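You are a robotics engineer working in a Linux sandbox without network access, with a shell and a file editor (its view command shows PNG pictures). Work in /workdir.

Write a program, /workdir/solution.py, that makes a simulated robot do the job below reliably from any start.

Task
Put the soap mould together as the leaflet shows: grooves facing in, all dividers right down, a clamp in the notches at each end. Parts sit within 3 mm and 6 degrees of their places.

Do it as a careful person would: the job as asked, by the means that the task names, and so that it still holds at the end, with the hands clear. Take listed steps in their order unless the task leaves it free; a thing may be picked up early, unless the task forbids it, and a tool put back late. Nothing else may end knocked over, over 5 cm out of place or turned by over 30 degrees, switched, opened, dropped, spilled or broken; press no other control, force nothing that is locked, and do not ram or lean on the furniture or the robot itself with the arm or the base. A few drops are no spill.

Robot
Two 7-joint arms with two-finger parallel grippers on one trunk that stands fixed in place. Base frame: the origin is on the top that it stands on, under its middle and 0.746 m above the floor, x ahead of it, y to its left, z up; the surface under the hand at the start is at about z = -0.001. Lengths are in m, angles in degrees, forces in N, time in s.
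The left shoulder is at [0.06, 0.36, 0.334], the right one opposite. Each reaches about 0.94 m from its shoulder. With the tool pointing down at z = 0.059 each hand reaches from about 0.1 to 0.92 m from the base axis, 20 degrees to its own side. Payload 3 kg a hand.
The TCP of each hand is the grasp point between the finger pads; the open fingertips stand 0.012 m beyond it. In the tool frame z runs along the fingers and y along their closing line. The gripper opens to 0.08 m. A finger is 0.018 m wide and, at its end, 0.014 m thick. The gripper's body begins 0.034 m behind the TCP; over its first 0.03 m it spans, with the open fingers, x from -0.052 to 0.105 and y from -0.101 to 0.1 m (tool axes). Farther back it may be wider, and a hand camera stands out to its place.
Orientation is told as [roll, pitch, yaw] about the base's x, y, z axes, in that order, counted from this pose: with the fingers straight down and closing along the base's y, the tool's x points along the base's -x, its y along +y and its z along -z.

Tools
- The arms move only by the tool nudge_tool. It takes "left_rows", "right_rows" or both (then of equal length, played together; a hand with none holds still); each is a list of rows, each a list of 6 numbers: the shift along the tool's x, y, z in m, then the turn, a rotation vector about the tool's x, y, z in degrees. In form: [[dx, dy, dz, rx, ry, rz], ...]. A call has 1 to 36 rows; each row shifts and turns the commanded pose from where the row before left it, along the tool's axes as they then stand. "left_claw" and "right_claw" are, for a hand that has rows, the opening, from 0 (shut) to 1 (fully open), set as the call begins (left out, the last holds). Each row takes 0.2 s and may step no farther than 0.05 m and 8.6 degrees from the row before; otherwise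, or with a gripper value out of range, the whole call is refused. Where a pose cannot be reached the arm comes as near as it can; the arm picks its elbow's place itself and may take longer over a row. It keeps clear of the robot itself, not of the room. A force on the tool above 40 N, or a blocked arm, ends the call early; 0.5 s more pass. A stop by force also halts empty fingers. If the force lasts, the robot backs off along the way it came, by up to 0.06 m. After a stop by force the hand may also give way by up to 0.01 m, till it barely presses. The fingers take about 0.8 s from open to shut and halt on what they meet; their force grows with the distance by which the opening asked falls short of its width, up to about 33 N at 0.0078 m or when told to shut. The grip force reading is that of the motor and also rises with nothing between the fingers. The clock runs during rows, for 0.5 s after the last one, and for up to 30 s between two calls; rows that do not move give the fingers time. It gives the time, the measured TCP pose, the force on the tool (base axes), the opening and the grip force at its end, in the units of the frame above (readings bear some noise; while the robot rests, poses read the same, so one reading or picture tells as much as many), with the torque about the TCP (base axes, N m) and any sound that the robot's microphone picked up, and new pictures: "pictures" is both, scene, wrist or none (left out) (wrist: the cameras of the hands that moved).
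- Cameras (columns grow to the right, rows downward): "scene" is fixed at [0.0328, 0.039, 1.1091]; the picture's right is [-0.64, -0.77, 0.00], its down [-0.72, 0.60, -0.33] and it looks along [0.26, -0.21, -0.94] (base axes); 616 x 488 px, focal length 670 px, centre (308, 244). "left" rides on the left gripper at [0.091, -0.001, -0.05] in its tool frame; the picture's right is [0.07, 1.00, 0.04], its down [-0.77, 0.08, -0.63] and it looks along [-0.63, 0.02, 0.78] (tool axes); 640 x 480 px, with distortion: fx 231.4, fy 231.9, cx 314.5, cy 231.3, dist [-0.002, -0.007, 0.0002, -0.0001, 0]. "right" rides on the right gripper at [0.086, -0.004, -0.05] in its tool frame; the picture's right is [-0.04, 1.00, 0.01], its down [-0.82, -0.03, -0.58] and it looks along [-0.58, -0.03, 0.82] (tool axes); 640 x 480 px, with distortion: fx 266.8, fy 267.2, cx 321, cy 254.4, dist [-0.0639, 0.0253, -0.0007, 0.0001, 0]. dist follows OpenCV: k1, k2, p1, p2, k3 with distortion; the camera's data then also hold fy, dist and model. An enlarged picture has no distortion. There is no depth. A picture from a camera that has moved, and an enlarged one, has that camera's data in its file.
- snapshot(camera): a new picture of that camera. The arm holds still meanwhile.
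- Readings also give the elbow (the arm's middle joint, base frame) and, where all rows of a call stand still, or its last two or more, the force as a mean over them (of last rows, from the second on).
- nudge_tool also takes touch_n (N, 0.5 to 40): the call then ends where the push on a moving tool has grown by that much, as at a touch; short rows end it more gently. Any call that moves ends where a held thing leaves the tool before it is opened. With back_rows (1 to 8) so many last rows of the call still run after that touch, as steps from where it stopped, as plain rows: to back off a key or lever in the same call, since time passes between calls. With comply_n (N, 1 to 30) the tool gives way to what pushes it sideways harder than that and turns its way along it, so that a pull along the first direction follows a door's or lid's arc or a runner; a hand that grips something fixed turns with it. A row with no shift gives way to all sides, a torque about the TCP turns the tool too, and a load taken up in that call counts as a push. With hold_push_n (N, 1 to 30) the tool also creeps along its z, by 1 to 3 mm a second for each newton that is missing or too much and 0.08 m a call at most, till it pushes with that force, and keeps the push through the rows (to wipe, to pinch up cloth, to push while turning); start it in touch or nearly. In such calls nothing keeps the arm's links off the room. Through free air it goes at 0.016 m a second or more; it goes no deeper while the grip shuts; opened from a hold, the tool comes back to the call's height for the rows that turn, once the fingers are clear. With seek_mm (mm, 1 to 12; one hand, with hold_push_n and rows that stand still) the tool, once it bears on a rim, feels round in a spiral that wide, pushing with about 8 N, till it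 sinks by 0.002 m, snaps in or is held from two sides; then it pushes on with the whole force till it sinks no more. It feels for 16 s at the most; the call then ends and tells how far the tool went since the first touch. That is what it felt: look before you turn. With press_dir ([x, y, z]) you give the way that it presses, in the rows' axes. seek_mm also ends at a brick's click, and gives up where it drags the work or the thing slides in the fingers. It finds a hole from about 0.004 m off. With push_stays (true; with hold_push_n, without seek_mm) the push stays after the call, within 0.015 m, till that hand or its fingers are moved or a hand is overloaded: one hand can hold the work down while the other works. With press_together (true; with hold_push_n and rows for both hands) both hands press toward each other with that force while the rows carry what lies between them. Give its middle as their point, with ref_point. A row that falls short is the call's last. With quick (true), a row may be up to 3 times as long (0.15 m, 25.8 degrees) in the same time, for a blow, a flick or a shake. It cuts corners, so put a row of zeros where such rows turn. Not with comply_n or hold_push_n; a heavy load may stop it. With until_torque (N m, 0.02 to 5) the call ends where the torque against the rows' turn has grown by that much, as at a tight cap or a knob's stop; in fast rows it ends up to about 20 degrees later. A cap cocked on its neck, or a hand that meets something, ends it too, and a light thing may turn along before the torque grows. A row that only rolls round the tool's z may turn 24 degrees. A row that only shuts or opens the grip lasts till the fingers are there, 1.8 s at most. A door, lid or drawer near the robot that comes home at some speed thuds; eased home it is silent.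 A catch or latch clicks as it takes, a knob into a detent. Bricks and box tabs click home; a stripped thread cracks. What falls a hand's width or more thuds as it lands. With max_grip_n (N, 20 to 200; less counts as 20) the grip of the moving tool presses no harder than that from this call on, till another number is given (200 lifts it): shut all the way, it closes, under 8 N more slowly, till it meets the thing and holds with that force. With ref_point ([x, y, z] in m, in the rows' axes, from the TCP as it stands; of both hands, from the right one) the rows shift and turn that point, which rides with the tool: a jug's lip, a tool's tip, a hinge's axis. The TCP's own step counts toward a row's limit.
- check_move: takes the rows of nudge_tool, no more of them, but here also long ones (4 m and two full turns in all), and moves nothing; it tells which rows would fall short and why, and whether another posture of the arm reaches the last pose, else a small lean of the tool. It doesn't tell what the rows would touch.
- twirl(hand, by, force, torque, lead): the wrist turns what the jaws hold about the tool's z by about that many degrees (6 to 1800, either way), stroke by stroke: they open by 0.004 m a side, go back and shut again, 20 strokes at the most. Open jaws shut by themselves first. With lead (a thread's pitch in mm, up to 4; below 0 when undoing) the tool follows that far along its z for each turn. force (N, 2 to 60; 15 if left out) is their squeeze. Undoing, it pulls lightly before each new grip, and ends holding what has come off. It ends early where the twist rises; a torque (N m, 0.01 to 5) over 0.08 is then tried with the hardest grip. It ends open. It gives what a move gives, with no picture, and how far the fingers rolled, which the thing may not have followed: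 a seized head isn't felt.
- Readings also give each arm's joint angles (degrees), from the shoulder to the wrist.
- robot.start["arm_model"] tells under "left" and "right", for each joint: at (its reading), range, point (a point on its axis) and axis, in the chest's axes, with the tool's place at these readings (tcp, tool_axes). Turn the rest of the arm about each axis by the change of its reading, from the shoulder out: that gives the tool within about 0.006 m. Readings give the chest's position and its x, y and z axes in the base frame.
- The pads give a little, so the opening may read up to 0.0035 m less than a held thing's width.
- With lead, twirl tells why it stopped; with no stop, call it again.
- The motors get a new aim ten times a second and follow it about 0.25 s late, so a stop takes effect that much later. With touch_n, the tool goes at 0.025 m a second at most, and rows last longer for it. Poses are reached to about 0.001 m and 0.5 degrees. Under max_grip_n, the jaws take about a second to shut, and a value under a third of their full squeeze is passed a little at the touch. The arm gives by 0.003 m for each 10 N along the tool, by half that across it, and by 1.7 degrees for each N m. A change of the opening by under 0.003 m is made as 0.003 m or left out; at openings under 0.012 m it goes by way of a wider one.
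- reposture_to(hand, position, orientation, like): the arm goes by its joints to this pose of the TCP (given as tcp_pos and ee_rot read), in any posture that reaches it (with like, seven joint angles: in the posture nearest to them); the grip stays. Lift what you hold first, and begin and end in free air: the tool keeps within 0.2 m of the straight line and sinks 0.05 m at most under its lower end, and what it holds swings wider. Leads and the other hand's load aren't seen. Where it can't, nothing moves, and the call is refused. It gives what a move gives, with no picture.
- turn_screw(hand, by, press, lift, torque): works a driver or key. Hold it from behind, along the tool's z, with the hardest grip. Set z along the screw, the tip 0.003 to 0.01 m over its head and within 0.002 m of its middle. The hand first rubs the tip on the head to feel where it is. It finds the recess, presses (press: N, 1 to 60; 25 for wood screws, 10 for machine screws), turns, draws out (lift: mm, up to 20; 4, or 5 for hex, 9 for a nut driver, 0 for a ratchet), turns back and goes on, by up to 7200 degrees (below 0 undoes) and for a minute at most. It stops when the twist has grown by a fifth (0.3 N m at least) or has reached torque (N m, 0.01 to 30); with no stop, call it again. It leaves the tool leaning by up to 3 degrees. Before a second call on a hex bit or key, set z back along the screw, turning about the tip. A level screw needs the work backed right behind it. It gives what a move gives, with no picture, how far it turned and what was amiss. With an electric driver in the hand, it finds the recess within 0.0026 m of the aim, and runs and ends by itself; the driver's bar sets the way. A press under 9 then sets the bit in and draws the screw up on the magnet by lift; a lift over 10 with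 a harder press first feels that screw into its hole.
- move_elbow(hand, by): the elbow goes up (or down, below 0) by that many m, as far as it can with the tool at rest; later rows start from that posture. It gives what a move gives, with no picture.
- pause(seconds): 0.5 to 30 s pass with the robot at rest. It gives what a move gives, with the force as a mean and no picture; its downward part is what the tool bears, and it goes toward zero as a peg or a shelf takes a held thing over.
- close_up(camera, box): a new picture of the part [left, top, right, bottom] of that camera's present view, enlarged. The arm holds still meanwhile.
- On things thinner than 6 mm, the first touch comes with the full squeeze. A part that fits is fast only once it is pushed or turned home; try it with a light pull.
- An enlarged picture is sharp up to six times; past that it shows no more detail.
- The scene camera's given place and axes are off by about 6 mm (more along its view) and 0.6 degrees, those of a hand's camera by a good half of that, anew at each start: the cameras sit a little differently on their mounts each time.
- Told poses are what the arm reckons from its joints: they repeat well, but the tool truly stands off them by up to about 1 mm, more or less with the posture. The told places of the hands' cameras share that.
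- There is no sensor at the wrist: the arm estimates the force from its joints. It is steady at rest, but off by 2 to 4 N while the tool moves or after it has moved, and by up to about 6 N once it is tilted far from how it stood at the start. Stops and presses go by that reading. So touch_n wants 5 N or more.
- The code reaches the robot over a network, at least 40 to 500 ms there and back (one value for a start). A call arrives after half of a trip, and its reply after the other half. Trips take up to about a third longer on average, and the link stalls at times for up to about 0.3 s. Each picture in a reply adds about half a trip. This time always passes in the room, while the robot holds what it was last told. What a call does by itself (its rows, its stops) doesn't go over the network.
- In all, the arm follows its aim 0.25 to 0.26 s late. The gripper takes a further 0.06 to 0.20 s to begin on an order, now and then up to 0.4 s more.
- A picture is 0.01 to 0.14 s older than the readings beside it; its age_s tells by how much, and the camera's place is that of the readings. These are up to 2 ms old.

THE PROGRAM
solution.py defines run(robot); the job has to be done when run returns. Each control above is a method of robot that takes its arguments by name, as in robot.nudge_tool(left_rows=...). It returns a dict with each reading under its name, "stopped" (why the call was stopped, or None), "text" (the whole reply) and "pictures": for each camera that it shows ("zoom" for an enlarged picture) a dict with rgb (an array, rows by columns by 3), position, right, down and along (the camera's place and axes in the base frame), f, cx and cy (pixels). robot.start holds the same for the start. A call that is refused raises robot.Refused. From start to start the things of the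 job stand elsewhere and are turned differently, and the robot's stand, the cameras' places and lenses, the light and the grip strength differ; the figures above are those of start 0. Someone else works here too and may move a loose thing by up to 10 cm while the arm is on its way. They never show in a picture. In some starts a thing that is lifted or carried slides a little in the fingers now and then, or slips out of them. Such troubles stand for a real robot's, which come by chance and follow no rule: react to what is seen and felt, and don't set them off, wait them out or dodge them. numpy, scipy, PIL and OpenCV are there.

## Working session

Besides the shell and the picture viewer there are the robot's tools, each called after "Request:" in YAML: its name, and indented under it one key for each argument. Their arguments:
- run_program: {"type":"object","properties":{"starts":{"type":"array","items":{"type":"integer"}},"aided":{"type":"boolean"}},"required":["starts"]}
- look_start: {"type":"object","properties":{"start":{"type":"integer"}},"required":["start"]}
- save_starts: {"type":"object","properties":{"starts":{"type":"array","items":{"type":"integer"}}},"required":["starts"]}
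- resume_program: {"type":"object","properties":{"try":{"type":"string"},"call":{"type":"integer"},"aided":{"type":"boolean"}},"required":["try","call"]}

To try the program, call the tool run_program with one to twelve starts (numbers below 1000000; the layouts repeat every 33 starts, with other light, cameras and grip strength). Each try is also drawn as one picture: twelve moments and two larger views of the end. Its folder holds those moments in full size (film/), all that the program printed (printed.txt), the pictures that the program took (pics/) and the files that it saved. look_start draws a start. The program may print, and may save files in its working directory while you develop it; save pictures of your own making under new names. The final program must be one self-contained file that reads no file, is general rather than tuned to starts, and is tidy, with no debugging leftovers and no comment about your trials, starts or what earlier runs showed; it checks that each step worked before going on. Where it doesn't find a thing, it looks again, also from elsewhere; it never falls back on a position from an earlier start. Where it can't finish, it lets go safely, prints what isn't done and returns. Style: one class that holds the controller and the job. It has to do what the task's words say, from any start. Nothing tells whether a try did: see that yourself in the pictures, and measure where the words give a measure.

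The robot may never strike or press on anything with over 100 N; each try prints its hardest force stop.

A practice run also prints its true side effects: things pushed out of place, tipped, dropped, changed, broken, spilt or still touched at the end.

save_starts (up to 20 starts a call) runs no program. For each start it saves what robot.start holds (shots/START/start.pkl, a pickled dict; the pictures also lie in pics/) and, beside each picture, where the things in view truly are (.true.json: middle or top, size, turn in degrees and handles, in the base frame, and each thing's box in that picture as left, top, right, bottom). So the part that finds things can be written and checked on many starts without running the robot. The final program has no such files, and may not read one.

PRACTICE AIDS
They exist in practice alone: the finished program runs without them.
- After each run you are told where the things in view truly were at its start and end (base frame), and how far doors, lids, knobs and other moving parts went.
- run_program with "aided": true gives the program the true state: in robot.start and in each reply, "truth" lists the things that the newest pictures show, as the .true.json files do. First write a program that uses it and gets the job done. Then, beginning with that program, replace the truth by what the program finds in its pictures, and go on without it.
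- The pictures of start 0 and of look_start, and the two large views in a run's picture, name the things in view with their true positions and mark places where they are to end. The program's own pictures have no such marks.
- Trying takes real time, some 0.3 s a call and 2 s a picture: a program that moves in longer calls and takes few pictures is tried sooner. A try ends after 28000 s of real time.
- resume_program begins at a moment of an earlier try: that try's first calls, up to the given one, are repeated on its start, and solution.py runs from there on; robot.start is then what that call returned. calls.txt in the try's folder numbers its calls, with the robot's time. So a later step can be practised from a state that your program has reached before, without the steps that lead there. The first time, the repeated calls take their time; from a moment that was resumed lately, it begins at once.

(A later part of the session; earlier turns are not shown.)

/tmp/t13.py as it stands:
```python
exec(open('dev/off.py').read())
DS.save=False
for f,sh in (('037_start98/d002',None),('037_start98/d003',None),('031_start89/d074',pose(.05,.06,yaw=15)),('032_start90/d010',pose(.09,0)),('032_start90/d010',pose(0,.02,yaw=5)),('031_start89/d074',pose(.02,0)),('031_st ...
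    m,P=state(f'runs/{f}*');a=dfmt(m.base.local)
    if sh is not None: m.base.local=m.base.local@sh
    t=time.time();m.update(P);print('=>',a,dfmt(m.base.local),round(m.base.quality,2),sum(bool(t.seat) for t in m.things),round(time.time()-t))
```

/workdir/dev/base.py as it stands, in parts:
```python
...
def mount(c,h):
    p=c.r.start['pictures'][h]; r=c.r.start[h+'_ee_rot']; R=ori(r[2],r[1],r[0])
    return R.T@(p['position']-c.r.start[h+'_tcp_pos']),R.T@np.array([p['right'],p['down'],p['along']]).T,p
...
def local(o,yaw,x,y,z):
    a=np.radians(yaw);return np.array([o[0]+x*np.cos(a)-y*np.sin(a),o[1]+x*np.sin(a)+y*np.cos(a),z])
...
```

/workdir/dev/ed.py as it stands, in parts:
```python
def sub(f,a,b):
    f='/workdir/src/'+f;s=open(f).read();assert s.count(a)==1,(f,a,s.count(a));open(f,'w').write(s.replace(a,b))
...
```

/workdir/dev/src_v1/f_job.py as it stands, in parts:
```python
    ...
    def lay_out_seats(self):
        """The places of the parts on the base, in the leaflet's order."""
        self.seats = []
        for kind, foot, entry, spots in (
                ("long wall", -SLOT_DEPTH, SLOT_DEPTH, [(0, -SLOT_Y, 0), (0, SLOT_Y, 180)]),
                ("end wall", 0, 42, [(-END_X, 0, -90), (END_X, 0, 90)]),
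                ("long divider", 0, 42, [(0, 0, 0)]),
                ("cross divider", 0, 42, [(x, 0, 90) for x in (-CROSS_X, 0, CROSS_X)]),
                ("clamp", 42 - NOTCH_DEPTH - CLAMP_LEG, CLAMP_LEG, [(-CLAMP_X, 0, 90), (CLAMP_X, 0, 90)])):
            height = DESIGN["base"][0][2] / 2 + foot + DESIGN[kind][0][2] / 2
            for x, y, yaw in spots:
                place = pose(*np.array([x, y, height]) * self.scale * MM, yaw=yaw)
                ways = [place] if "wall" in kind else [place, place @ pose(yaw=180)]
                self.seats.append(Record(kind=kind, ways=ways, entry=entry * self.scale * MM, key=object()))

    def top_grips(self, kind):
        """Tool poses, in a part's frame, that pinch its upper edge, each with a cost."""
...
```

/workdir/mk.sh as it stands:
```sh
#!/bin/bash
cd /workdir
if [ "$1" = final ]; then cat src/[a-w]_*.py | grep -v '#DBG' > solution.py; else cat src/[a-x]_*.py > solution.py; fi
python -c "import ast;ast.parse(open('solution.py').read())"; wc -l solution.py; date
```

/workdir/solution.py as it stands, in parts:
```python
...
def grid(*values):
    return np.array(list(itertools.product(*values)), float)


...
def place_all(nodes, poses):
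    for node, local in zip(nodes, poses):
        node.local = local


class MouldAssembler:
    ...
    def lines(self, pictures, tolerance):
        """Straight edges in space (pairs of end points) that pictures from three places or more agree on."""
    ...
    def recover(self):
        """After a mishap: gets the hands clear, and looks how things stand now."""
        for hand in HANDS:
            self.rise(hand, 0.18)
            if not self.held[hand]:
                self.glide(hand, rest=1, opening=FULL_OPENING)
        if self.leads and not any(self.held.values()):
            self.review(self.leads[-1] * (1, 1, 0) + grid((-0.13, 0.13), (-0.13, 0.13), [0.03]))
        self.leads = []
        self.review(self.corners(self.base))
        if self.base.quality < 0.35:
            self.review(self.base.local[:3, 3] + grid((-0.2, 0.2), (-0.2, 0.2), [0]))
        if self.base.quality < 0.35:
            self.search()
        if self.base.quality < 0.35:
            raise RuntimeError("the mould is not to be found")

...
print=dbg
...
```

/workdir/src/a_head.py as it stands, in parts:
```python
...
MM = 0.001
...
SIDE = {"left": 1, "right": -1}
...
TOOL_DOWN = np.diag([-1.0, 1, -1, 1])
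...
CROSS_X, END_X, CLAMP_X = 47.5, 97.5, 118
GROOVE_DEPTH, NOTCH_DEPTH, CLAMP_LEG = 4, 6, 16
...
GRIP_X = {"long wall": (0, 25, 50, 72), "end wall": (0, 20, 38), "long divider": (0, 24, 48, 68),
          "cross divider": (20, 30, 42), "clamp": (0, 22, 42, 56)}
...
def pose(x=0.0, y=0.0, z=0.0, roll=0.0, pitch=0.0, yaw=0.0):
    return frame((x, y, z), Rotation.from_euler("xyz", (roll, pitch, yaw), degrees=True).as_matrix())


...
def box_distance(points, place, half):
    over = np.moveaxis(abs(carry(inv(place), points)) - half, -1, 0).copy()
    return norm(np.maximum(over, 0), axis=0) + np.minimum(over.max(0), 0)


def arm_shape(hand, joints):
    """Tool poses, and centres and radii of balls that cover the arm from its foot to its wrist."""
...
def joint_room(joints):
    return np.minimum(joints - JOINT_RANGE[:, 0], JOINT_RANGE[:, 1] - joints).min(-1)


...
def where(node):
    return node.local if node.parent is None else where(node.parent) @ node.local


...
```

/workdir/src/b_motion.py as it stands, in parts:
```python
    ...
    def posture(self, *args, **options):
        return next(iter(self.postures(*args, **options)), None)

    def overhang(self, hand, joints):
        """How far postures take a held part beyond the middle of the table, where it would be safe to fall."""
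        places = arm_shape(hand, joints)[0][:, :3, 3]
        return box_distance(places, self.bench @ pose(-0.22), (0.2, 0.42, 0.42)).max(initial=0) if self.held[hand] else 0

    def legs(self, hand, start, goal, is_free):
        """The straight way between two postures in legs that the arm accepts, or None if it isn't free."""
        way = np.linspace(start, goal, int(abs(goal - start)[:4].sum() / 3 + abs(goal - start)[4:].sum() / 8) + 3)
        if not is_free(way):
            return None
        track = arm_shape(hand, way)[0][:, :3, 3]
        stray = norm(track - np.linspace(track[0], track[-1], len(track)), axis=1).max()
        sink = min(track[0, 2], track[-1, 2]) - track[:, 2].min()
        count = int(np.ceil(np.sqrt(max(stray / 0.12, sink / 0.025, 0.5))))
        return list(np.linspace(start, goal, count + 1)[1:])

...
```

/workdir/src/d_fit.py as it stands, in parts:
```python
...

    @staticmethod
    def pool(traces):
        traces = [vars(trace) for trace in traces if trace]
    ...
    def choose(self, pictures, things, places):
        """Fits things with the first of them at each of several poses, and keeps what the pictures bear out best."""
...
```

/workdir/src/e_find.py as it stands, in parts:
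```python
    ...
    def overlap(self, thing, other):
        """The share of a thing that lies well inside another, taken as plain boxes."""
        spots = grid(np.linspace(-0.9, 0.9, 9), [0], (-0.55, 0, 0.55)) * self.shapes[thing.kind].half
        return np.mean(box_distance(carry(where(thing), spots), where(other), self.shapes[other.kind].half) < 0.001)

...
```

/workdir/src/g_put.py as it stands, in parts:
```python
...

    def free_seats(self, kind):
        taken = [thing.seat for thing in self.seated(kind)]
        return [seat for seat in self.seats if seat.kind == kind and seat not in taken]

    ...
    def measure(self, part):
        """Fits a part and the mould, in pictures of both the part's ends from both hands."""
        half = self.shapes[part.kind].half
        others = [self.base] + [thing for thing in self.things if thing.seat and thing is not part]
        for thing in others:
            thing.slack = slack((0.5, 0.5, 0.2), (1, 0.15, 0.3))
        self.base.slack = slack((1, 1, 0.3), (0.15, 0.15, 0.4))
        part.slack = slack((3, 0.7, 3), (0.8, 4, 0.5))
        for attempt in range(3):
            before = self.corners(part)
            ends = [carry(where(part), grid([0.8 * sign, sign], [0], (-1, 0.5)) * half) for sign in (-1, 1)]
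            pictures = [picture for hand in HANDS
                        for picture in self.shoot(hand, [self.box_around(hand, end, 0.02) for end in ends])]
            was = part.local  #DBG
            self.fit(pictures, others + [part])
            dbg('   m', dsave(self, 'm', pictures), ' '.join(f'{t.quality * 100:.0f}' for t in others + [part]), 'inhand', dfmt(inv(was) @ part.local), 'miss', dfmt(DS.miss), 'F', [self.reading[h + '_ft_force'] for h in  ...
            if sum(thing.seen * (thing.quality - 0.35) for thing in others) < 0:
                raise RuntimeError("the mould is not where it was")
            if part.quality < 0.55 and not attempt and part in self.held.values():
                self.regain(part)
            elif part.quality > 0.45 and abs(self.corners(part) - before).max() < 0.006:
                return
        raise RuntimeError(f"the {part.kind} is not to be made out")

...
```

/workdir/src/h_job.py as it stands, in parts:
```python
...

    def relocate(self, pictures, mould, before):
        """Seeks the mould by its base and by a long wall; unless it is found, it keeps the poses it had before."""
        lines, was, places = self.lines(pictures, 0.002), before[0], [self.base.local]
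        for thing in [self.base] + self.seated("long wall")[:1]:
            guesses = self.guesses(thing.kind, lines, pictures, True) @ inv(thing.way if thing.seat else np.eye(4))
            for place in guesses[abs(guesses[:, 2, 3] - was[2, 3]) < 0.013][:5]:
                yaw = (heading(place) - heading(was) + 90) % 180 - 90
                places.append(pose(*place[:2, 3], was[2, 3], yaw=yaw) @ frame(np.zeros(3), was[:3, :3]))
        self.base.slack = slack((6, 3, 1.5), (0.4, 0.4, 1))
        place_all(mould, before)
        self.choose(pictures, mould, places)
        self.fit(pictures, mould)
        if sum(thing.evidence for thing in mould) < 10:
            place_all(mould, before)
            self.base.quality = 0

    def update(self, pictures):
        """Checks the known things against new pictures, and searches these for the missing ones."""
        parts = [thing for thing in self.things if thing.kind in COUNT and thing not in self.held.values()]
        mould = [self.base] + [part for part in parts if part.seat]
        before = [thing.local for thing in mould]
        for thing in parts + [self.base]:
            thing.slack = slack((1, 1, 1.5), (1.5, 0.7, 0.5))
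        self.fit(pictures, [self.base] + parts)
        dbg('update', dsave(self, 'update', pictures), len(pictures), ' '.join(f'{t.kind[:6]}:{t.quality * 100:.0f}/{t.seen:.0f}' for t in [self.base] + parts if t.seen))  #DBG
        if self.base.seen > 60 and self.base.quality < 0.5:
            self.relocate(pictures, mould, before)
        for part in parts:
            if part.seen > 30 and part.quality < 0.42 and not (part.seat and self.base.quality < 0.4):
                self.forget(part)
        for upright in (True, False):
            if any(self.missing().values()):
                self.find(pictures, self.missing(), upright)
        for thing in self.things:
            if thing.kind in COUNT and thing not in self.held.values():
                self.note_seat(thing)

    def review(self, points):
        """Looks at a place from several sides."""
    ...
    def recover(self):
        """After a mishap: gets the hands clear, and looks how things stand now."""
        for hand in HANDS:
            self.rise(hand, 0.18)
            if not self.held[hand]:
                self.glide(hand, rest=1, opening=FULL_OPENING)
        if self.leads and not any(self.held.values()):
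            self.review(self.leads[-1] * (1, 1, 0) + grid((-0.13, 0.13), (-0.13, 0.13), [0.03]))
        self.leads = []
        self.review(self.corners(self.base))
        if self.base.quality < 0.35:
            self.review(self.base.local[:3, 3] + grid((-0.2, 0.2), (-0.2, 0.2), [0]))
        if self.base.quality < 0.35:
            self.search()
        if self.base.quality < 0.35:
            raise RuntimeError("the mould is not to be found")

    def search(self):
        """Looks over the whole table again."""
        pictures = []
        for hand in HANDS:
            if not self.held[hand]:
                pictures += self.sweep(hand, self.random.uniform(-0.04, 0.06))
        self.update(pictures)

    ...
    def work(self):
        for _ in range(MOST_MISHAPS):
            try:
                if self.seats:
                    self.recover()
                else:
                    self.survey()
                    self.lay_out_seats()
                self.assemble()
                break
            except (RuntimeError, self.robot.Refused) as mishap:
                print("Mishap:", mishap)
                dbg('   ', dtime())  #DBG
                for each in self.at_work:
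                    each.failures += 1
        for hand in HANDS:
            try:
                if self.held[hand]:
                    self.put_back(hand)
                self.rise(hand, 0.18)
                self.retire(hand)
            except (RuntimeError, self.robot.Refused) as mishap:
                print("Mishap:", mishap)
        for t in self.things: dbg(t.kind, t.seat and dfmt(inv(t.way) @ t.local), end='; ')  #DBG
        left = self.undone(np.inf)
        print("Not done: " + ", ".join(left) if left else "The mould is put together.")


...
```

```bash
cd /workdir && export OPENBLAS_NUM_THREADS=1 && cat > /tmp/e2.py <<'E'
exec(open('/workdir/dev/ed.py').read())
sub('g_put.py','''    def free_seats(self''','''    def mould(self):
        return [self.base] + [thing for thing in self.things if thing.seat]

    def mould_fits(self, least=0.35):
        """Whether the last pictures showed the base and the parts in it where they are taken to be."""
        return sum(thing.seen * (thing.quality - least) for thing in self.mould()) >= 0

    def free_seats(self''')
sub('g_put.py','''        half = self.shapes[part.kind].half
        others = [self.base] + [thing for thing in self.things if thing.seat and thing is not part]
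''','''        half, others = self.shapes[part.kind].half, self.mould()
''')
sub('g_put.py','if sum(thing.seen * (thing.quality - 0.35) for thing in others) < 0:','if not self.mould_fits():')
sub('h_job.py','''        mould = [self.base] + [part for part in parts if part.seat]
        before = [thing.local for thing in mould]
''','''        before = [thing.local for thing in self.mould()]
''')
sub('h_job.py','''        if self.base.seen > 60 and self.base.quality < 0.5:
            self.relocate(pictures, mould, before)
        for part in parts:
            if part.seen > 30 and part.quality < 0.42 and not (part.seat and self.base.quality < 0.4):
''','''        if self.base.seen > 60 and not self.mould_fits(0.55):
            self.relocate(pictures, before)
        for part in [part for part in parts if not part.seat or self.mould_fits()]:
            if part.seen > 30 and part.quality < 0.42:
''')
sub('h_job.py','def relocate(self, pictures, mould, before):','def relocate(self, pictures, before):')
sub('h_job.py','''        lines, was, places = self.lines(pictures, 0.002), before[0], [self.base.local]
''','''        mould, lines, was, places = self.mould(), self.lines(pictures, 0.002), before[0], [self.base.local]
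''')
sub('h_job.py','''            place_all(mould, before)
            self.base.quality = 0
''','''            for thing, local in zip(mould, before):
                thing.local, thing.quality, thing.seen = local, 0, 1
''')
sub('h_job.py','''        if self.base.quality < 0.35:
            self.review(self.base.local[:3, 3] + grid((-0.2, 0.2), (-0.2, 0.2), [0]))
        if self.base.quality < 0.35:
            self.search()
        if self.base.quality < 0.35:
''','''        if not self.mould_fits():
            self.review(self.base.local[:3, 3] + grid((-0.2, 0.2), (-0.2, 0.2), [0]))
        if not self.mould_fits():
            self.search()
        if not self.mould_fits():
''')
sub('h_job.py','''            except (RuntimeError, self.robot.Refused) as mishap:
                print("Mishap:", mishap)
                dbg''','''            except (RuntimeError, np.linalg.LinAlgError, self.robot.Refused) as mishap:
                print("Mishap:", mishap)
                dbg''')
E
python /tmp/e2.py; ./mk.sh; python /tmp/t13.py | grep '^=>' | cut -c1-200; python dev/fake.py 3; ./mk.sh final; python -m pyflakes solution.py 2>&1 | head; awk 'length>125' solution.py | wc -l; awk '{if(length>m)m=length}END{print m}' solution.py; grep -n -i -E 'dbg|DS\.|trial|start [0-9]' solution.py
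```

```text
1732 solution.py
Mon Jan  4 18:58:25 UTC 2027
=> [302.8 27.0 12.8 | 0.4 0.3 109.0] [331.1 -58.7 13.1 | 0.2 -0.3 89.0] 0.64 6 4
=> [169.7 -119.7 24.6 | 0.4 -0.5 89.2] [331.3 -58.5 13.4 | -0.0 -0.1 88.9] 0.62 6 7
=> [283.3 -68.7 13.0 | 0.3 -0.8 -91.6] [283.3 -68.8 13.1 | 0.8 -1.2 -91.6] 0.43 10 5
=> [310.9 -18.5 15.3 | -0.0 0.0 -82.9] [310.9 -18.4 15.3 | -0.0 0.0 -82.9] 0.72 1 2
=> [310.9 -18.5 15.3 | -0.0 0.0 -82.9] [310.9 -18.4 15.3 | -0.0 0.0 -82.9] 0.72 1 2
=> [283.3 -68.7 13.0 | 0.3 -0.8 -91.6] [283.5 -68.7 12.5 | 0.0 -1.1 -91.7] 0.46 10 5
=> [283.3 -68.7 13.0 | 0.3 -0.8 -91.6] [283.3 -68.7 13.0 | 0.5 -0.8 -91.6] 0.43 10 1
3 31s lw:l0.5 w35 lw:l7.9 w30 ew:r0.0 w32 ew:l3.2 w30 ld:l1.6 w30 cd:l0.8 w29 cd:l1.2 w29 cd:l1.9 w32 cc:l3.9 w28 cc:l8.8 w28 
1638 solution.py
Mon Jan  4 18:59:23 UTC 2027
python3.13: No module named pyflakes
4
131
676:        slope = np.c_[normal, -(normal * (ends.mean(0) - picture.centre)).sum(1) / picture.focal]
742:            gain = pull * ((odds.max(1) > 0.05) / variance)[:, None]
743:            steps += gain * miss[each, odds.argmax(1)][:, None]
1205:        self.held[hand], part.seat, part.trials = part, None, 0
1367:        """Fits a part and the mould, in pictures of both the part's ends from both hands."""
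1468:        self.leads.append(where(part)[:3, 3])
1575:        part.trials += 1
1576:        plan = part.trials <= 3 and self.plan_seat(hand, part, inv(part.local), seats)
1577:        if part.trials <= 5 and self.hand_over(hand, seats, plan.cost if plan else np.inf):
1598:        self.leads.append(where(part)[:3, 3])
```

```bash
cd /workdir && sed -i 's/part\.trials/part.attempts/g' src/*.py && ./mk.sh final && awk 'length>120{print FILENAME":"FNR": "$0}' src/[a-w]_*.py | grep -v '#DBG'; ls runs/032_start98 | grep -v pkl; python - <<'E'
import ast,re
s=open('/workdir/solution.py').read();t=ast.parse(s)
names=[n.name for n in ast.walk(t) if isinstance(n,ast.FunctionDef)]+[x.id for n in t.body if isinstance(n,ast.Assign) for tg in n.targets for x in ast.walk(tg) if isinstance(x,ast.Name)]
print('unused',[n for n in names if len(re.findall(r'\b'+n+r'\b',s))<2])
for f in ast.walk(t):
    if isinstance(f,ast.FunctionDef):
        st={x.id for x in ast.walk(f) if isinstance(x,ast.Name) and isinstance(x.ctx,ast.Store)}|{a.arg for a in f.args.args}
        ld={x.id for x in ast.walk(f) if isinstance(x,ast.Name) and isinstance(x.ctx,ast.Load)}
        if st-ld-{'_'}: print(f.name,st-ld-{'_'})
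E
```

```text
1638 solution.py
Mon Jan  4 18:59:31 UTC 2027
src/a_head.py:66: ENTRY = {"long wall": (6, 0.5), "end wall": (6, 1.5), "long divider": (6, 1.5), "cross divider": (3, 0), "clamp": (12, -1.5)}
src/a_head.py:205:         return joints[(joint_room(joints) > 1.5) & (twists[0] + twists[1] < 185) & (twists[1] < 120) & (twists[2] < 145)]
src/b_motion.py:101:         return box_distance(places, self.bench @ pose(-0.22), (0.2, 0.42, 0.42)).max(initial=0) if self.held[hand] else 0
src/b_motion.py:178:             joints = self.posture(hand, self.bench @ pose(-0.16, 0.38 * SIDE[hand], self.table + 0.24, yaw=yaw) @ TOOL_DOWN,
src/c_see.py:59:             views.append(((around / 35) ** 2 + (up / 12) ** 2 + abs(back) / 0.04 + (swing / 40) ** 2 + (dip / 25) ** 2, tool))
src/d_fit.py:32:         """For each visible piece of a thing's edges: how it moves with the unknowns, and the picture's edges near it."""
src/d_fit.py:62:         for node, axes, sign in movers + [(picture.tool, where(picture.tool), -1), (self.mount[picture.hand], camera, -1)]:
src/d_fit.py:75:         contrast = mid / (profile[:, 1:-1].mean(2) + 25) * (mid >= left) * (mid > right) * (abs(steps[1:-1]) < span[:, None])
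src/d_fit.py:87:         return traces and Record(**{key: np.asfortranarray(np.concatenate([trace[key] for trace in traces])) for key in traces[0]})
src/d_fit.py:121:             odds = trace.strength[pick] * np.exp(-0.5 * miss ** 2 / variance[:, None]) / self.random.exponential(size=miss.shape)
src/d_fit.py:125:         scores = np.array([self.agreement(trace, reduced @ step, 2).max(1) @ trace.weight - step @ step / 2 for step in steps])
src/e_find.py:143:             if wanted[thing.kind] and thing.merit > 0.3 and all(self.overlap(thing, other) < 0.25 for other in self.things):
src/e_find.py:144:                 turns = {"long wall": ((0, 180), (0, 180)), "end wall": ([0], (0, 180))}.get(thing.kind, ((0, 180), [0]))
src/f_take.py:14:         spots = np.linspace(0, min(0.08, length / 2 - 0.011), 6) if anywhere else np.array(GRIP_X[kind]) * MM * self.scale
src/f_take.py:250:             ready = None if offer is None else self.posture(taker, place @ grip @ pose(z=-0.09), None, offer, (0.04, 0.02))
src/f_take.py:252:                 ends = [self.posture(taker, place @ grip, ready), self.posture(giver, place @ hold @ pose(z=-0.08), offer)]
src/f_take.py:254:                     cost = abs(np.array(ends) - [ready, offer]).max() - 2 * min(25, joint_room(ends + [ready, offer]).min())
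src/g_put.py:10:                 ("clamp", RIM - NOTCH_DEPTH - CLAMP_LEG, [CLAMP_LEG, NOTCH_DEPTH], [(-CLAMP_X, 0, 90), (CLAMP_X, 0, 90)])):
src/g_put.py:14:                 self.seats.append(Record(key=object(), kind=kind, narrows=np.array(narrows) * self.scale * MM, failures=0,
calls.txt
dbg.txt
film
film.png
pics
printed.txt
solution.py
unused ['__init__']
legs {'self'}
```

```bash
cd /workdir && export OPENBLAS_NUM_THREADS=1 && cp solution.py /tmp/before.py && cat > /tmp/e2.py <<'E'
exec(open('/workdir/dev/ed.py').read())
def wrap(f,a,ind): 
    x,y=a.split('¶');sub(f,x+' '+y,x+'\n'+' '*ind+y)
wrap('a_head.py','"long divider": (6, 1.5),¶"cross divider": (3, 0)',9)
wrap('a_head.py','(twists[0] + twists[1] < 185)¶& (twists[1] < 120)',22)
sub('b_motion.py','''        places = arm_shape(hand, joints)[0][:, :3, 3]
        return box_distance(places, self.bench @ pose(-0.22), (0.2, 0.42, 0.42)).max(initial=0) if self.held[hand] else 0
''','''        if not self.held[hand]:
            return 0
        places = arm_shape(hand, joints)[0][:, :3, 3]
        return box_distance(places, self.bench @ pose(-0.22), (0.2, 0.42, 0.42)).max(initial=0)
''')
sub('b_motion.py','''            joints = self.posture(hand, self.bench @ pose(-0.16, 0.38 * SIDE[hand], self.table + 0.24, yaw=yaw) @ TOOL_DOWN,
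                                  room=(0.03, 0.05))
''','''            tool = self.bench @ pose(-0.16, 0.38 * SIDE[hand], self.table + 0.24, yaw=yaw) @ TOOL_DOWN
            joints = self.posture(hand, tool, room=(0.03, 0.05))
''')
sub('b_motion.py','    def legs(self, hand,','    @staticmethod\n    def legs(hand,')
sub('c_see.py','''            views.append(((around / 35) ** 2 + (up / 12) ** 2 + abs(back) / 0.04 + (swing / 40) ** 2 + (dip / 25) ** 2, tool))
''','''            cost = (around / 35) ** 2 + (up / 12) ** 2 + abs(back) / 0.04 + (swing / 40) ** 2 + (dip / 25) ** 2
            views.append((cost, tool))
''')
sub('d_fit.py',"how it moves with the unknowns, and the picture's edges near it.","how it moves with the unknowns, and the edges seen near it.")
sub('d_fit.py','''        for node, axes, sign in movers + [(picture.tool, where(picture.tool), -1), (self.mount[picture.hand], camera, -1)]:
''','''        movers += [(picture.tool, where(picture.tool), -1), (self.mount[picture.hand], camera, -1)]
        for node, axes, sign in movers:
''')
sub('d_fit.py','''        contrast = mid / (profile[:, 1:-1].mean(2) + 25) * (mid >= left) * (mid > right) * (abs(steps[1:-1]) < span[:, None])
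''','''        is_peak = (mid >= left) & (mid > right) & (abs(steps[1:-1]) < span[:, None])
        contrast = mid / (profile[:, 1:-1].mean(2) + 25) * is_peak
''')
wrap('d_fit.py','for trace in traces]))¶for key in traces[0]',36)
sub('d_fit.py',''' / variance[:, None]) / self.random.exponential(size=miss.shape)
''',''' / variance[:, None])
            odds /= self.random.exponential(size=miss.shape)
''')
wrap('d_fit.py','- step @ step / 2¶for step in steps',27)
sub('e_find.py','''            if wanted[thing.kind] and thing.merit > 0.3 and all(self.overlap(thing, other) < 0.25 for other in self.things):
                turns = {"long wall": ((0, 180), (0, 180)), "end wall": ([0], (0, 180))}.get(thing.kind, ((0, 180), [0]))
                self.choose(pictures, [thing], [thing.local @ pose(roll=roll, yaw=yaw) for roll, yaw in grid(*turns)])
''','''            if (wanted[thing.kind] and thing.merit > 0.3
                    and all(self.overlap(thing, other) < 0.25 for other in self.things)):
                turns = grid([0] if thing.kind == "end wall" else [0, 180], [0, 180] if "wall" in thing.kind else [0])
                self.choose(pictures, [thing], [thing.local @ pose(roll=roll, yaw=yaw) for roll, yaw in turns])
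''')
sub('f_take.py','''        spots = np.linspace(0, min(0.08, length / 2 - 0.011), 6) if anywhere else np.array(GRIP_X[kind]) * MM * self.scale
''','''        usual = np.array(GRIP_X[kind]) * MM * self.scale
        spots = np.linspace(0, min(0.08, length / 2 - 0.011), 6) if anywhere else usual
''')
sub('f_take.py','''            ready = None if offer is None else self.posture(taker, place @ grip @ pose(z=-0.09), None, offer, (0.04, 0.02))
            if ready is not None:
                ends = [self.posture(taker, place @ grip, ready), self.posture(giver, place @ hold @ pose(z=-0.08), offer)]
                if all(end is not None for end in ends):
                    cost = abs(np.array(ends) - [ready, offer]).max() - 2 * min(25, joint_room(ends + [ready, offer]).min())
                    if best is None or cost < best[0]:
                        best = cost, offer, ready
''','''            if offer is None:
                continue
            ready = self.posture(taker, place @ grip @ pose(z=-0.09), None, offer, (0.04, 0.02))
            if ready is None:
                continue
            ends = [self.posture(taker, place @ grip, ready), self.posture(giver, place @ hold @ pose(z=-0.08), offer)]
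            if all(end is not None for end in ends):
                room = min(25, joint_room(ends + [ready, offer]).min())
                cost = abs(np.array(ends) - [ready, offer]).max() - 2 * room
                if best is None or cost < best[0]:
                    best = cost, offer, ready
''')
wrap('g_put.py','[CLAMP_LEG, NOTCH_DEPTH],¶[(-CLAMP_X',17)
sub('g_put.py','''                self.seats.append(Record(key=object(), kind=kind, narrows=np.array(narrows) * self.scale * MM, failures=0,
                                         ways=[place] if "wall" in kind else [place, place @ pose(yaw=180)]))
''','''                ways = [place] if "wall" in kind else [place, place @ pose(yaw=180)]
                self.seats.append(Record(key=object(), kind=kind, ways=ways, failures=0,
                                         narrows=np.array(narrows) * self.scale * MM))
''')
E
python /tmp/e2.py; ./mk.sh; python /tmp/t13.py | grep '^=>' | head -3; python dev/fake.py 6; ./mk.sh final; awk 'length>120' solution.py | wc -l; cp -r src dev/src_v5
```

```text
1751 solution.py
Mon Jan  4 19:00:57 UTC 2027
=> [302.8 27.0 12.8 | 0.4 0.3 109.0] [331.1 -58.7 13.1 | 0.2 -0.3 89.0] 0.64 6 4
=> [169.7 -119.7 24.6 | 0.4 -0.5 89.2] [331.3 -58.5 13.4 | -0.0 -0.1 88.9] 0.62 6 8
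=> [283.3 -68.7 13.0 | 0.3 -0.8 -91.6] [283.3 -68.8 13.1 | 0.8 -1.2 -91.6] 0.43 10 5
6 46s lw:r9.3 w30 lw:l29.4 HANDOVER w28 ew:l0.0 w26 ew:r6.5 SHORT w29 ld:r4.8 w30 cd:l2.3 w30 cd:r5.1 w25 SHORT cd:l4.4 w30 cc:l6.9 w34 cc:l12.3 w28 
1657 solution.py
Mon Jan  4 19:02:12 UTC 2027
0
```

Request:
run_program:
  starts: [990,991,992,993,994,995]

```text
start 990: the program ran to its end; ended at 784 s after 575 calls; force stops 0; side effects: none; picture: runs/038_start990/film.png
truly, at the start (base frame, m): soap mould base middle [0.3, -0.083, 0.019], turned 0.0 degrees; long wall middle [0.347, 0.216, 0.035], turned 87.0 degrees; end wall middle [0.29, -0.265, 0.031], turned -3.0 degrees; mould clamp middle [0.264, -0.463, 0.024], turned 103.0 degrees; long wall middle [0.299, 0.219, 0.035], turned -93.0 degrees; end wall middle [0.287, -0.304, 0.031], turned 177.0 degrees; mould clamp middle [0.232, -0.551, 0.018], turned -64.0 degrees; long divider middle [0.402, 0.203, 0.036], turned -93.0 degrees; cross divider middle [0.285, -0.34, 0.036], turned -3.0 degrees; cross divider middle [0.283, -0.375, 0.036], turned -3.0 degrees; cross divider middle [0.281, -0.41, 0.036], turned -3.0 degrees; mould leaflet middle [0.561, -0.1, 0.132], turned -93.0 degrees; carboy pump middle [0.936, -0.172, 0.261], slid to -0.0 (shut 0.0, open 0.03); mould parts board middle [0.33, -0.086, 0.011], turned -93.0 degrees
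truly, at the end (base frame, m): soap mould base middle [0.3, -0.082, 0.019], turned 0.0 degrees; long wall middle [0.3, -0.016, 0.045], turned 180.0 degrees; end wall middle [0.205, -0.082, 0.048], turned -90.0 degrees; mould clamp middle [0.415, -0.082, 0.063], turned 180.0 degrees; long wall middle [0.3, -0.148, 0.045], turned 0.0 degrees; end wall middle [0.395, -0.082, 0.05], turned 90.0 degrees; mould clamp middle [0.185, -0.082, 0.061], turned -180.0 degrees; long divider middle [0.3, -0.082, 0.054], turned 180.0 degrees; cross divider middle [0.254, -0.082, 0.054], turned -90.0 degrees; cross divider middle [0.346, -0.082, 0.054], turned 90.0 degrees; cross divider middle [0.301, -0.082, 0.054], turned 90.0 degrees
truly, parts that move: carboy pump slides from 0 (shut) to 30 (open) mm: -0 at the start, -0 to -0 on the way, -0 at the end
The mould is put together.

start 991: the program ran to its end; ended at 761 s after 566 calls; force stops 0; side effects: none; picture: runs/038_start991/film.png
truly, at the start (base frame, m): soap mould base middle [0.315, 0.138, 0.019], turned -99.0 degrees; long wall middle [0.369, 0.411, 0.033], turned -99.0 degrees; end wall middle [0.274, -0.04, 0.029], turned -8.0 degrees; mould clamp middle [0.251, -0.234, 0.022], turned -106.0 degrees; long wall middle [0.323, 0.417, 0.033], turned -98.0 degrees; end wall middle [0.268, -0.077, 0.029], turned 172.0 degrees; mould clamp middle [0.25, -0.343, 0.017], turned 160.0 degrees; long divider middle [0.416, 0.394, 0.033], turned -98.0 degrees; cross divider middle [0.263, -0.114, 0.033], turned -8.0 degrees; cross divider middle [0.258, -0.147, 0.033], turned -8.0 degrees; cross divider middle [0.253, -0.18, 0.033], turned -8.0 degrees; mould leaflet middle [0.556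, 0.092, 0.132], turned -98.0 degrees; mould parts board middle [0.327, 0.126, 0.01], turned -98.0 degrees; lantern button middle [0.818, -0.482, 0.164], slid to -0.0 (shut 0.0, open 0.005); rechargeable lantern middle [0.868, -0.503, 0.23], turned -113.0 degrees; carboy pump middle [0.927, -0.018, 0.261], slid to -0.0 (shut 0.0, open 0.03)
truly, at the end (base frame, m): soap mould base middle [0.315, 0.138, 0.019], turned -98.0 degrees; long wall middle [0.377, 0.129, 0.044], turned 82.0 degrees; end wall middle [0.302, 0.048, 0.047], turned -8.0 degrees; mould clamp middle [0.331, 0.246, 0.059], turned -98.0 degrees; long wall middle [0.253, 0.147, 0.044], turned -98.0 degrees; end wall middle [0.328, 0.227, 0.047], turned 172.0 degrees; mould clamp middle [0.299, 0.03, 0.059], turned 82.0 degrees; long divider middle [0.316, 0.138, 0.052], turned -98.0 degrees; cross divider middle [0.315, 0.137, 0.052], turned -8.0 degrees; cross divider middle [0.309, 0.094, 0.052], turned -8.0 degrees; cross divider middle [0.322, 0.181, 0.052], turned -8.0 degrees; emergency lamp crank middle [0.737, -0.703, 0.186], turned to 0.0 degrees (shut 0.0, open 360.0)
truly, parts that move: lantern button slides from 0 (shut) to 5 (open) mm: -0 at the start, -0 to -0 on the way, -0 at the end; carboy pump slides from 0 (shut) to 30 (open) mm: -0 at the start, -0 to -0 on the way, -0 at the end; emergency lamp crank turns from 0 (shut) to 360 (open) degrees: 0 at the start, 0 to 0 on the way, 0 at the end
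The mould is put together.

start 992: the program ran to its end; ended at 712 s after 548 calls; force stops 0; side effects: none; picture: runs/038_start992/film.png
truly, at the start (base frame, m): soap mould base middle [0.329, -0.147, 0.017], turned -75.0 degrees; long wall middle [0.276, 0.145, 0.032], turned 103.0 degrees; end wall middle [0.358, -0.329, 0.028], turned 13.0 degrees; mould clamp middle [0.428, -0.508, 0.021], turned 98.0 degrees; long wall middle [0.228, 0.134, 0.032], turned -77.0 degrees; end wall middle [0.367, -0.366, 0.028], turned -167.0 degrees; mould clamp middle [0.375, -0.602, 0.01], turned 66.0 degrees; long divider middle [0.331, 0.148, 0.032], turned -77.0 degrees; cross divider middle [0.375, -0.401, 0.032], turned 13.0 degrees; cross divider middle [0.383, -0.435, 0.032], turned 13.0 degrees; cross divider middle [0.391, -0.469, 0.032], turned 13.0 degrees; mould leaflet middle [0.572, -0.094, 0.129], turned -77.0 degrees; mould parts board middle [0.345, -0.147, 0.008], turned -77.0 degrees
truly, at the end (base frame, m): soap mould base middle [0.329, -0.147, 0.017], turned -75.0 degrees; long wall middle [0.392, -0.13, 0.043], turned 105.0 degrees; end wall middle [0.352, -0.238, 0.047], turned 15.0 degrees; mould clamp middle [0.357, -0.257, 0.06], turned -75.0 degrees; long wall middle [0.265, -0.163, 0.043], turned -75.0 degrees; end wall middle [0.304, -0.056, 0.047], turned -165.0 degrees; mould clamp middle [0.3, -0.036, 0.06], turned 104.0 degrees; long divider middle [0.328, -0.147, 0.052], turned 105.0 degrees; cross divider middle [0.34, -0.191, 0.052], turned 15.0 degrees; cross divider middle [0.328, -0.147, 0.052], turned 15.0 degrees; cross divider middle [0.317, -0.102, 0.052], turned 15.0 degrees
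The mould is put together.

start 993: the program ran to its end; ended at 733 s after 533 calls; force stops 0; side effects: none; picture: runs/038_start993/film.png
truly, at the start (base frame, m): soap mould base middle [0.34, 0.16, 0.014], turned -98.0 degrees; long wall middle [0.412, 0.44, 0.028], turned 79.0 degrees; end wall middle [0.29, -0.025, 0.024], turned -11.0 degrees; mould clamp middle [0.271, -0.215, 0.017], turned 74.0 degrees; long wall middle [0.365, 0.45, 0.028], turned -101.0 degrees; end wall middle [0.282, -0.063, 0.024], turned 169.0 degrees; mould clamp middle [0.21, -0.242, 0.012], turned -116.0 degrees; long divider middle [0.465, 0.42, 0.029], turned -101.0 degrees; cross divider middle [0.275, -0.098, 0.029], turned -11.0 degrees; cross divider middle [0.268, -0.133, 0.029], turned -11.0 degrees; cross divider middle [0.262, -0.167, 0.029], turned -11.0 degrees; mould leaflet middle [0.581, 0.1, 0.126], turned -101.0 degrees; mould parts board middle [0.354, 0.145, 0.004], turned -101.0 degrees; lantern button middle [0.744, -0.444, 0.159], slid to -0.0 (shut 0.0, open 0.005); rechargeable lantern middle [0.785, -0.483, 0.229], turned -133.0 degrees; carboy pump middle [0.966, -0.028, 0.255], slid to -0.0 (shut 0.0, open 0.03)
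truly, at the end (base frame, m): soap mould base middle [0.34, 0.16, 0.014], turned -98.0 degrees; long wall middle [0.405, 0.151, 0.04], turned 82.0 degrees; end wall middle [0.353, 0.254, 0.044], turned 171.0 degrees; mould clamp middle [0.323, 0.047, 0.056], turned -98.0 degrees; long wall middle [0.275, 0.17, 0.04], turned -98.0 degrees; end wall middle [0.326, 0.067, 0.044], turned -9.0 degrees; mould clamp middle [0.357, 0.274, 0.056], turned -99.0 degrees; long divider middle [0.34, 0.16, 0.049], turned 81.0 degrees; cross divider middle [0.346, 0.206, 0.049], turned 171.0 degrees; cross divider middle [0.339, 0.16, 0.049], turned -9.0 degrees; cross divider middle [0.333, 0.115, 0.049], turned 171.0 degrees; emergency lamp crank middle [0.722, -0.703, 0.181], turned to 0.0 degrees (shut 0.0, open 360.0)
truly, parts that move: lantern button slides from 0 (shut) to 5 (open) mm: -0 at the start, -0 to -0 on the way, -0 at the end; carboy pump slides from 0 (shut) to 30 (open) mm: -0 at the start, -0 to -0 on the way, -0 at the end; emergency lamp crank turns from 0 (shut) to 360 (open) degrees: 0 at the start, 0 to 0 on the way, 0 at the end
The mould is put together.

start 994: the program ran to its end; ended at 922 s after 560 calls; force stops 0; side effects: none; picture: runs/038_start994/film.png
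truly, at the start (base frame, m): soap mould base middle [0.283, -0.06, 0.011], turned -176.0 degrees; long wall middle [0.328, 0.264, 0.027], turned 89.0 degrees; end wall middle [0.286, -0.226, 0.023], turned -1.0 degrees; mould clamp middle [0.263, -0.423, 0.016], turned 71.0 degrees; long wall middle [0.278, 0.265, 0.027], turned -91.0 degrees; end wall middle [0.285, -0.266, 0.023], turned 179.0 degrees; mould clamp middle [0.269, -0.484, 0.016], turned -91.0 degrees; long divider middle [0.384, 0.253, 0.028], turned -91.0 degrees; cross divider middle [0.284, -0.303, 0.028], turned -1.0 degrees; cross divider middle [0.283, -0.339, 0.028], turned -1.0 degrees; cross divider middle [0.282, -0.374, 0.028], turned -1.0 degrees; mould leaflet middle [0.552, -0.049, 0.124], turned -91.0 degrees; mould parts board middle [0.32, -0.043, 0.002], turned -91.0 degrees
truly, at the end (base frame, m): soap mould base middle [0.283, -0.06, 0.011], turned -176.0 degrees; long wall middle [0.279, 0.007, 0.038], turned -176.0 degrees; end wall middle [0.186, -0.066, 0.041], turned -86.0 degrees; mould clamp middle [0.166, -0.068, 0.053], turned 4.0 degrees; long wall middle [0.287, -0.127, 0.038], turned 4.0 degrees; end wall middle [0.379, -0.054, 0.042], turned 94.0 degrees; mould clamp middle [0.399, -0.052, 0.056], turned 4.0 degrees; long divider middle [0.282, -0.06, 0.046], turned -176.0 degrees; cross divider middle [0.236, -0.063, 0.046], turned 94.0 degrees; cross divider middle [0.282, -0.06, 0.046], turned -86.0 degrees; cross divider middle [0.329, -0.057, 0.047], turned -86.0 degrees
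truly, parts that move: carboy pump slides from 0 (shut) to 30 (open) mm: -0 at the start, -0 to -0 on the way, -0 at the end
The mould is put together.

start 995: the program ran to its end; ended at 666 s after 547 calls; force stops 0; side effects: none; picture: runs/038_start995/film.png
truly, at the start (base frame, m): soap mould base middle [0.305, -0.091, 0.013], turned -6.0 degrees; long wall middle [0.284, 0.179, 0.029], turned 103.0 degrees; end wall middle [0.36, -0.292, 0.025], turned 13.0 degrees; mould clamp middle [0.346, -0.505, 0.013], turned 97.0 degrees; long wall middle [0.237, 0.168, 0.029], turned -77.0 degrees; end wall middle [0.368, -0.33, 0.025], turned -167.0 degrees; mould clamp middle [0.406, -0.609, 0.007], turned -102.0 degrees; long divider middle [0.339, 0.182, 0.03], turned -77.0 degrees; cross divider middle [0.376, -0.365, 0.03], turned 13.0 degrees; cross divider middle [0.384, -0.399, 0.03], turned 13.0 degrees; cross divider middle [0.391, -0.432, 0.03], turned 13.0 degrees; mould leaflet middle [0.575, -0.061, 0.127], turned -77.0 degrees; mould parts board middle [0.349, -0.112, 0.005], turned -77.0 degrees; carboy pump middle [0.957, -0.01, 0.256], slid to -0.0 (shut 0.0, open 0.03)
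truly, at the end (base frame, m): soap mould base middle [0.305, -0.091, 0.013], turned -6.0 degrees; long wall middle [0.311, -0.026, 0.039], turned 174.0 degrees; end wall middle [0.398, -0.1, 0.044], turned 84.0 degrees; mould clamp middle [0.191, -0.08, 0.054], turned 174.0 degrees; long wall middle [0.298, -0.155, 0.039], turned -6.0 degrees; end wall middle [0.212, -0.081, 0.042], turned -96.0 degrees; mould clamp middle [0.417, -0.102, 0.057], turned 174.0 degrees; long divider middle [0.304, -0.091, 0.048], turned 174.0 degrees; cross divider middle [0.305, -0.091, 0.048], turned 84.0 degrees; cross divider middle [0.259, -0.086, 0.047], turned 84.0 degrees; cross divider middle [0.35, -0.095, 0.048], turned -96.0 degrees
truly, parts that move: carboy pump slides from 0 (shut) to 30 (open) mm: -0 at the start, -0 to -0 on the way, -0 at the end
The mould is put together.
```

```bash
cd /workdir && cat > dev/chk.py <<'E'
"""stdin: start; then x y z yaw (mm, deg) of base, lw, ew, clamp, lw, ew, clamp, ld, cd, cd, cd"""
import sys,numpy as np
K='lw ew c lw ew c ld cd cd cd'.split()
S={'lw':[(0,-67.5,27,0),(0,67.5,27,180)],'ew':[(-97.5,0,31,-90),(97.5,0,31,90)],'c':[(-118,0,44,0),(118,0,44,0)],'ld':[(0,0,36,0)],'cd':[(x,0,36,90) for x in(-47.5,0,47.5)]}
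for l in sys.stdin:
    n,*v=l.split();v=np.array(v,float).reshape(11,4);a=np.radians(v[0,3]);R=np.array([[np.cos(a),-np.sin(a),0],[np.sin(a),np.cos(a),0],[0,0,1]])
    P=(v[1:,:3]-v[0,:3])@R;G=np.array([min(S[k],key=lambda s:np.linalg.norm(p-.96*np.array(s[:3]))) for k,p in zip(K,P)])
    s=(P*G[:,:3]).sum()/(G[:,:3]**2).sum();per=np.array([360 if 'w' in k else 180 for k in K]);A=abs((v[1:,3]-v[0,3]-G[:,3]+per/2)%per-per/2)
    print(n,'seats',len({(k,*g) for k,g in zip(K,G)}),'worst mm %.1f deg %.0f'%(np.linalg.norm(P-s*G[:,:3],axis=1).max(),A.max()))
E
python dev/chk.py <<'E'
990 300 -82 19 0 300 -16 45 180 205 -82 48 -90 415 -82 63 180 300 -148 45 0 395 -82 50 90 185 -82 61 -180 300 -82 54 180 254 -82 54 -90 346 -82 54 90 301 -82 54 90
991 315 138 19 -98 377 129 44 82 302 48 47 -8 331 246 59 -98 253 147 44 -98 328 227 47 172 299 30 59 82 316 138 52 -98 315 137 52 -8 309 94 52 -8 322 181 52 -8
992 329 -147 17 -75 392 -130 43 105 352 -238 47 15 357 -257 60 -75 265 -163 43 -75 304 -56 47 -165 300 -36 60 104 328 -147 52 105 340 -191 52 15 328 -147 52 15 317 -102 52 15
993 340 160 14 -98 405 151 40 82 353 254 44 171 323 47 56 -98 275 170 40 -98 326 67 44 -9 357 274 56 -99 340 160 49 81 346 206 49 171 339 160 49 -9 333 115 49 171
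994 283 -60 11 -176 279 7 38 -176 186 -66 41 -86 166 -68 53 4 287 -127 38 4 379 -54 42 94 399 -52 56 4 282 -60 46 -176 236 -63 46 94 282 -60 46 -86 329 -57 47 -86
995 305 -91 13 -6 311 -26 39 174 398 -100 44 84 191 -80 54 174 298 -155 39 -6 212 -81 42 -96 417 -102 57 174 304 -91 48 174 305 -91 48 84 259 -86 47 84 350 -95 48 -96
E
cat runs/038*/printed.txt
```

```text
990 seats 10 worst mm 1.2 deg 0
991 seats 10 worst mm 1.1 deg 0
992 seats 10 worst mm 1.7 deg 1
993 seats 10 worst mm 1.4 deg 1
994 seats 10 worst mm 1.6 deg 0
995 seats 10 worst mm 2.1 deg 0
The mould is put together.
The mould is put together.
The mould is put together.
The mould is put together.
The mould is put together.
The mould is put together.
```

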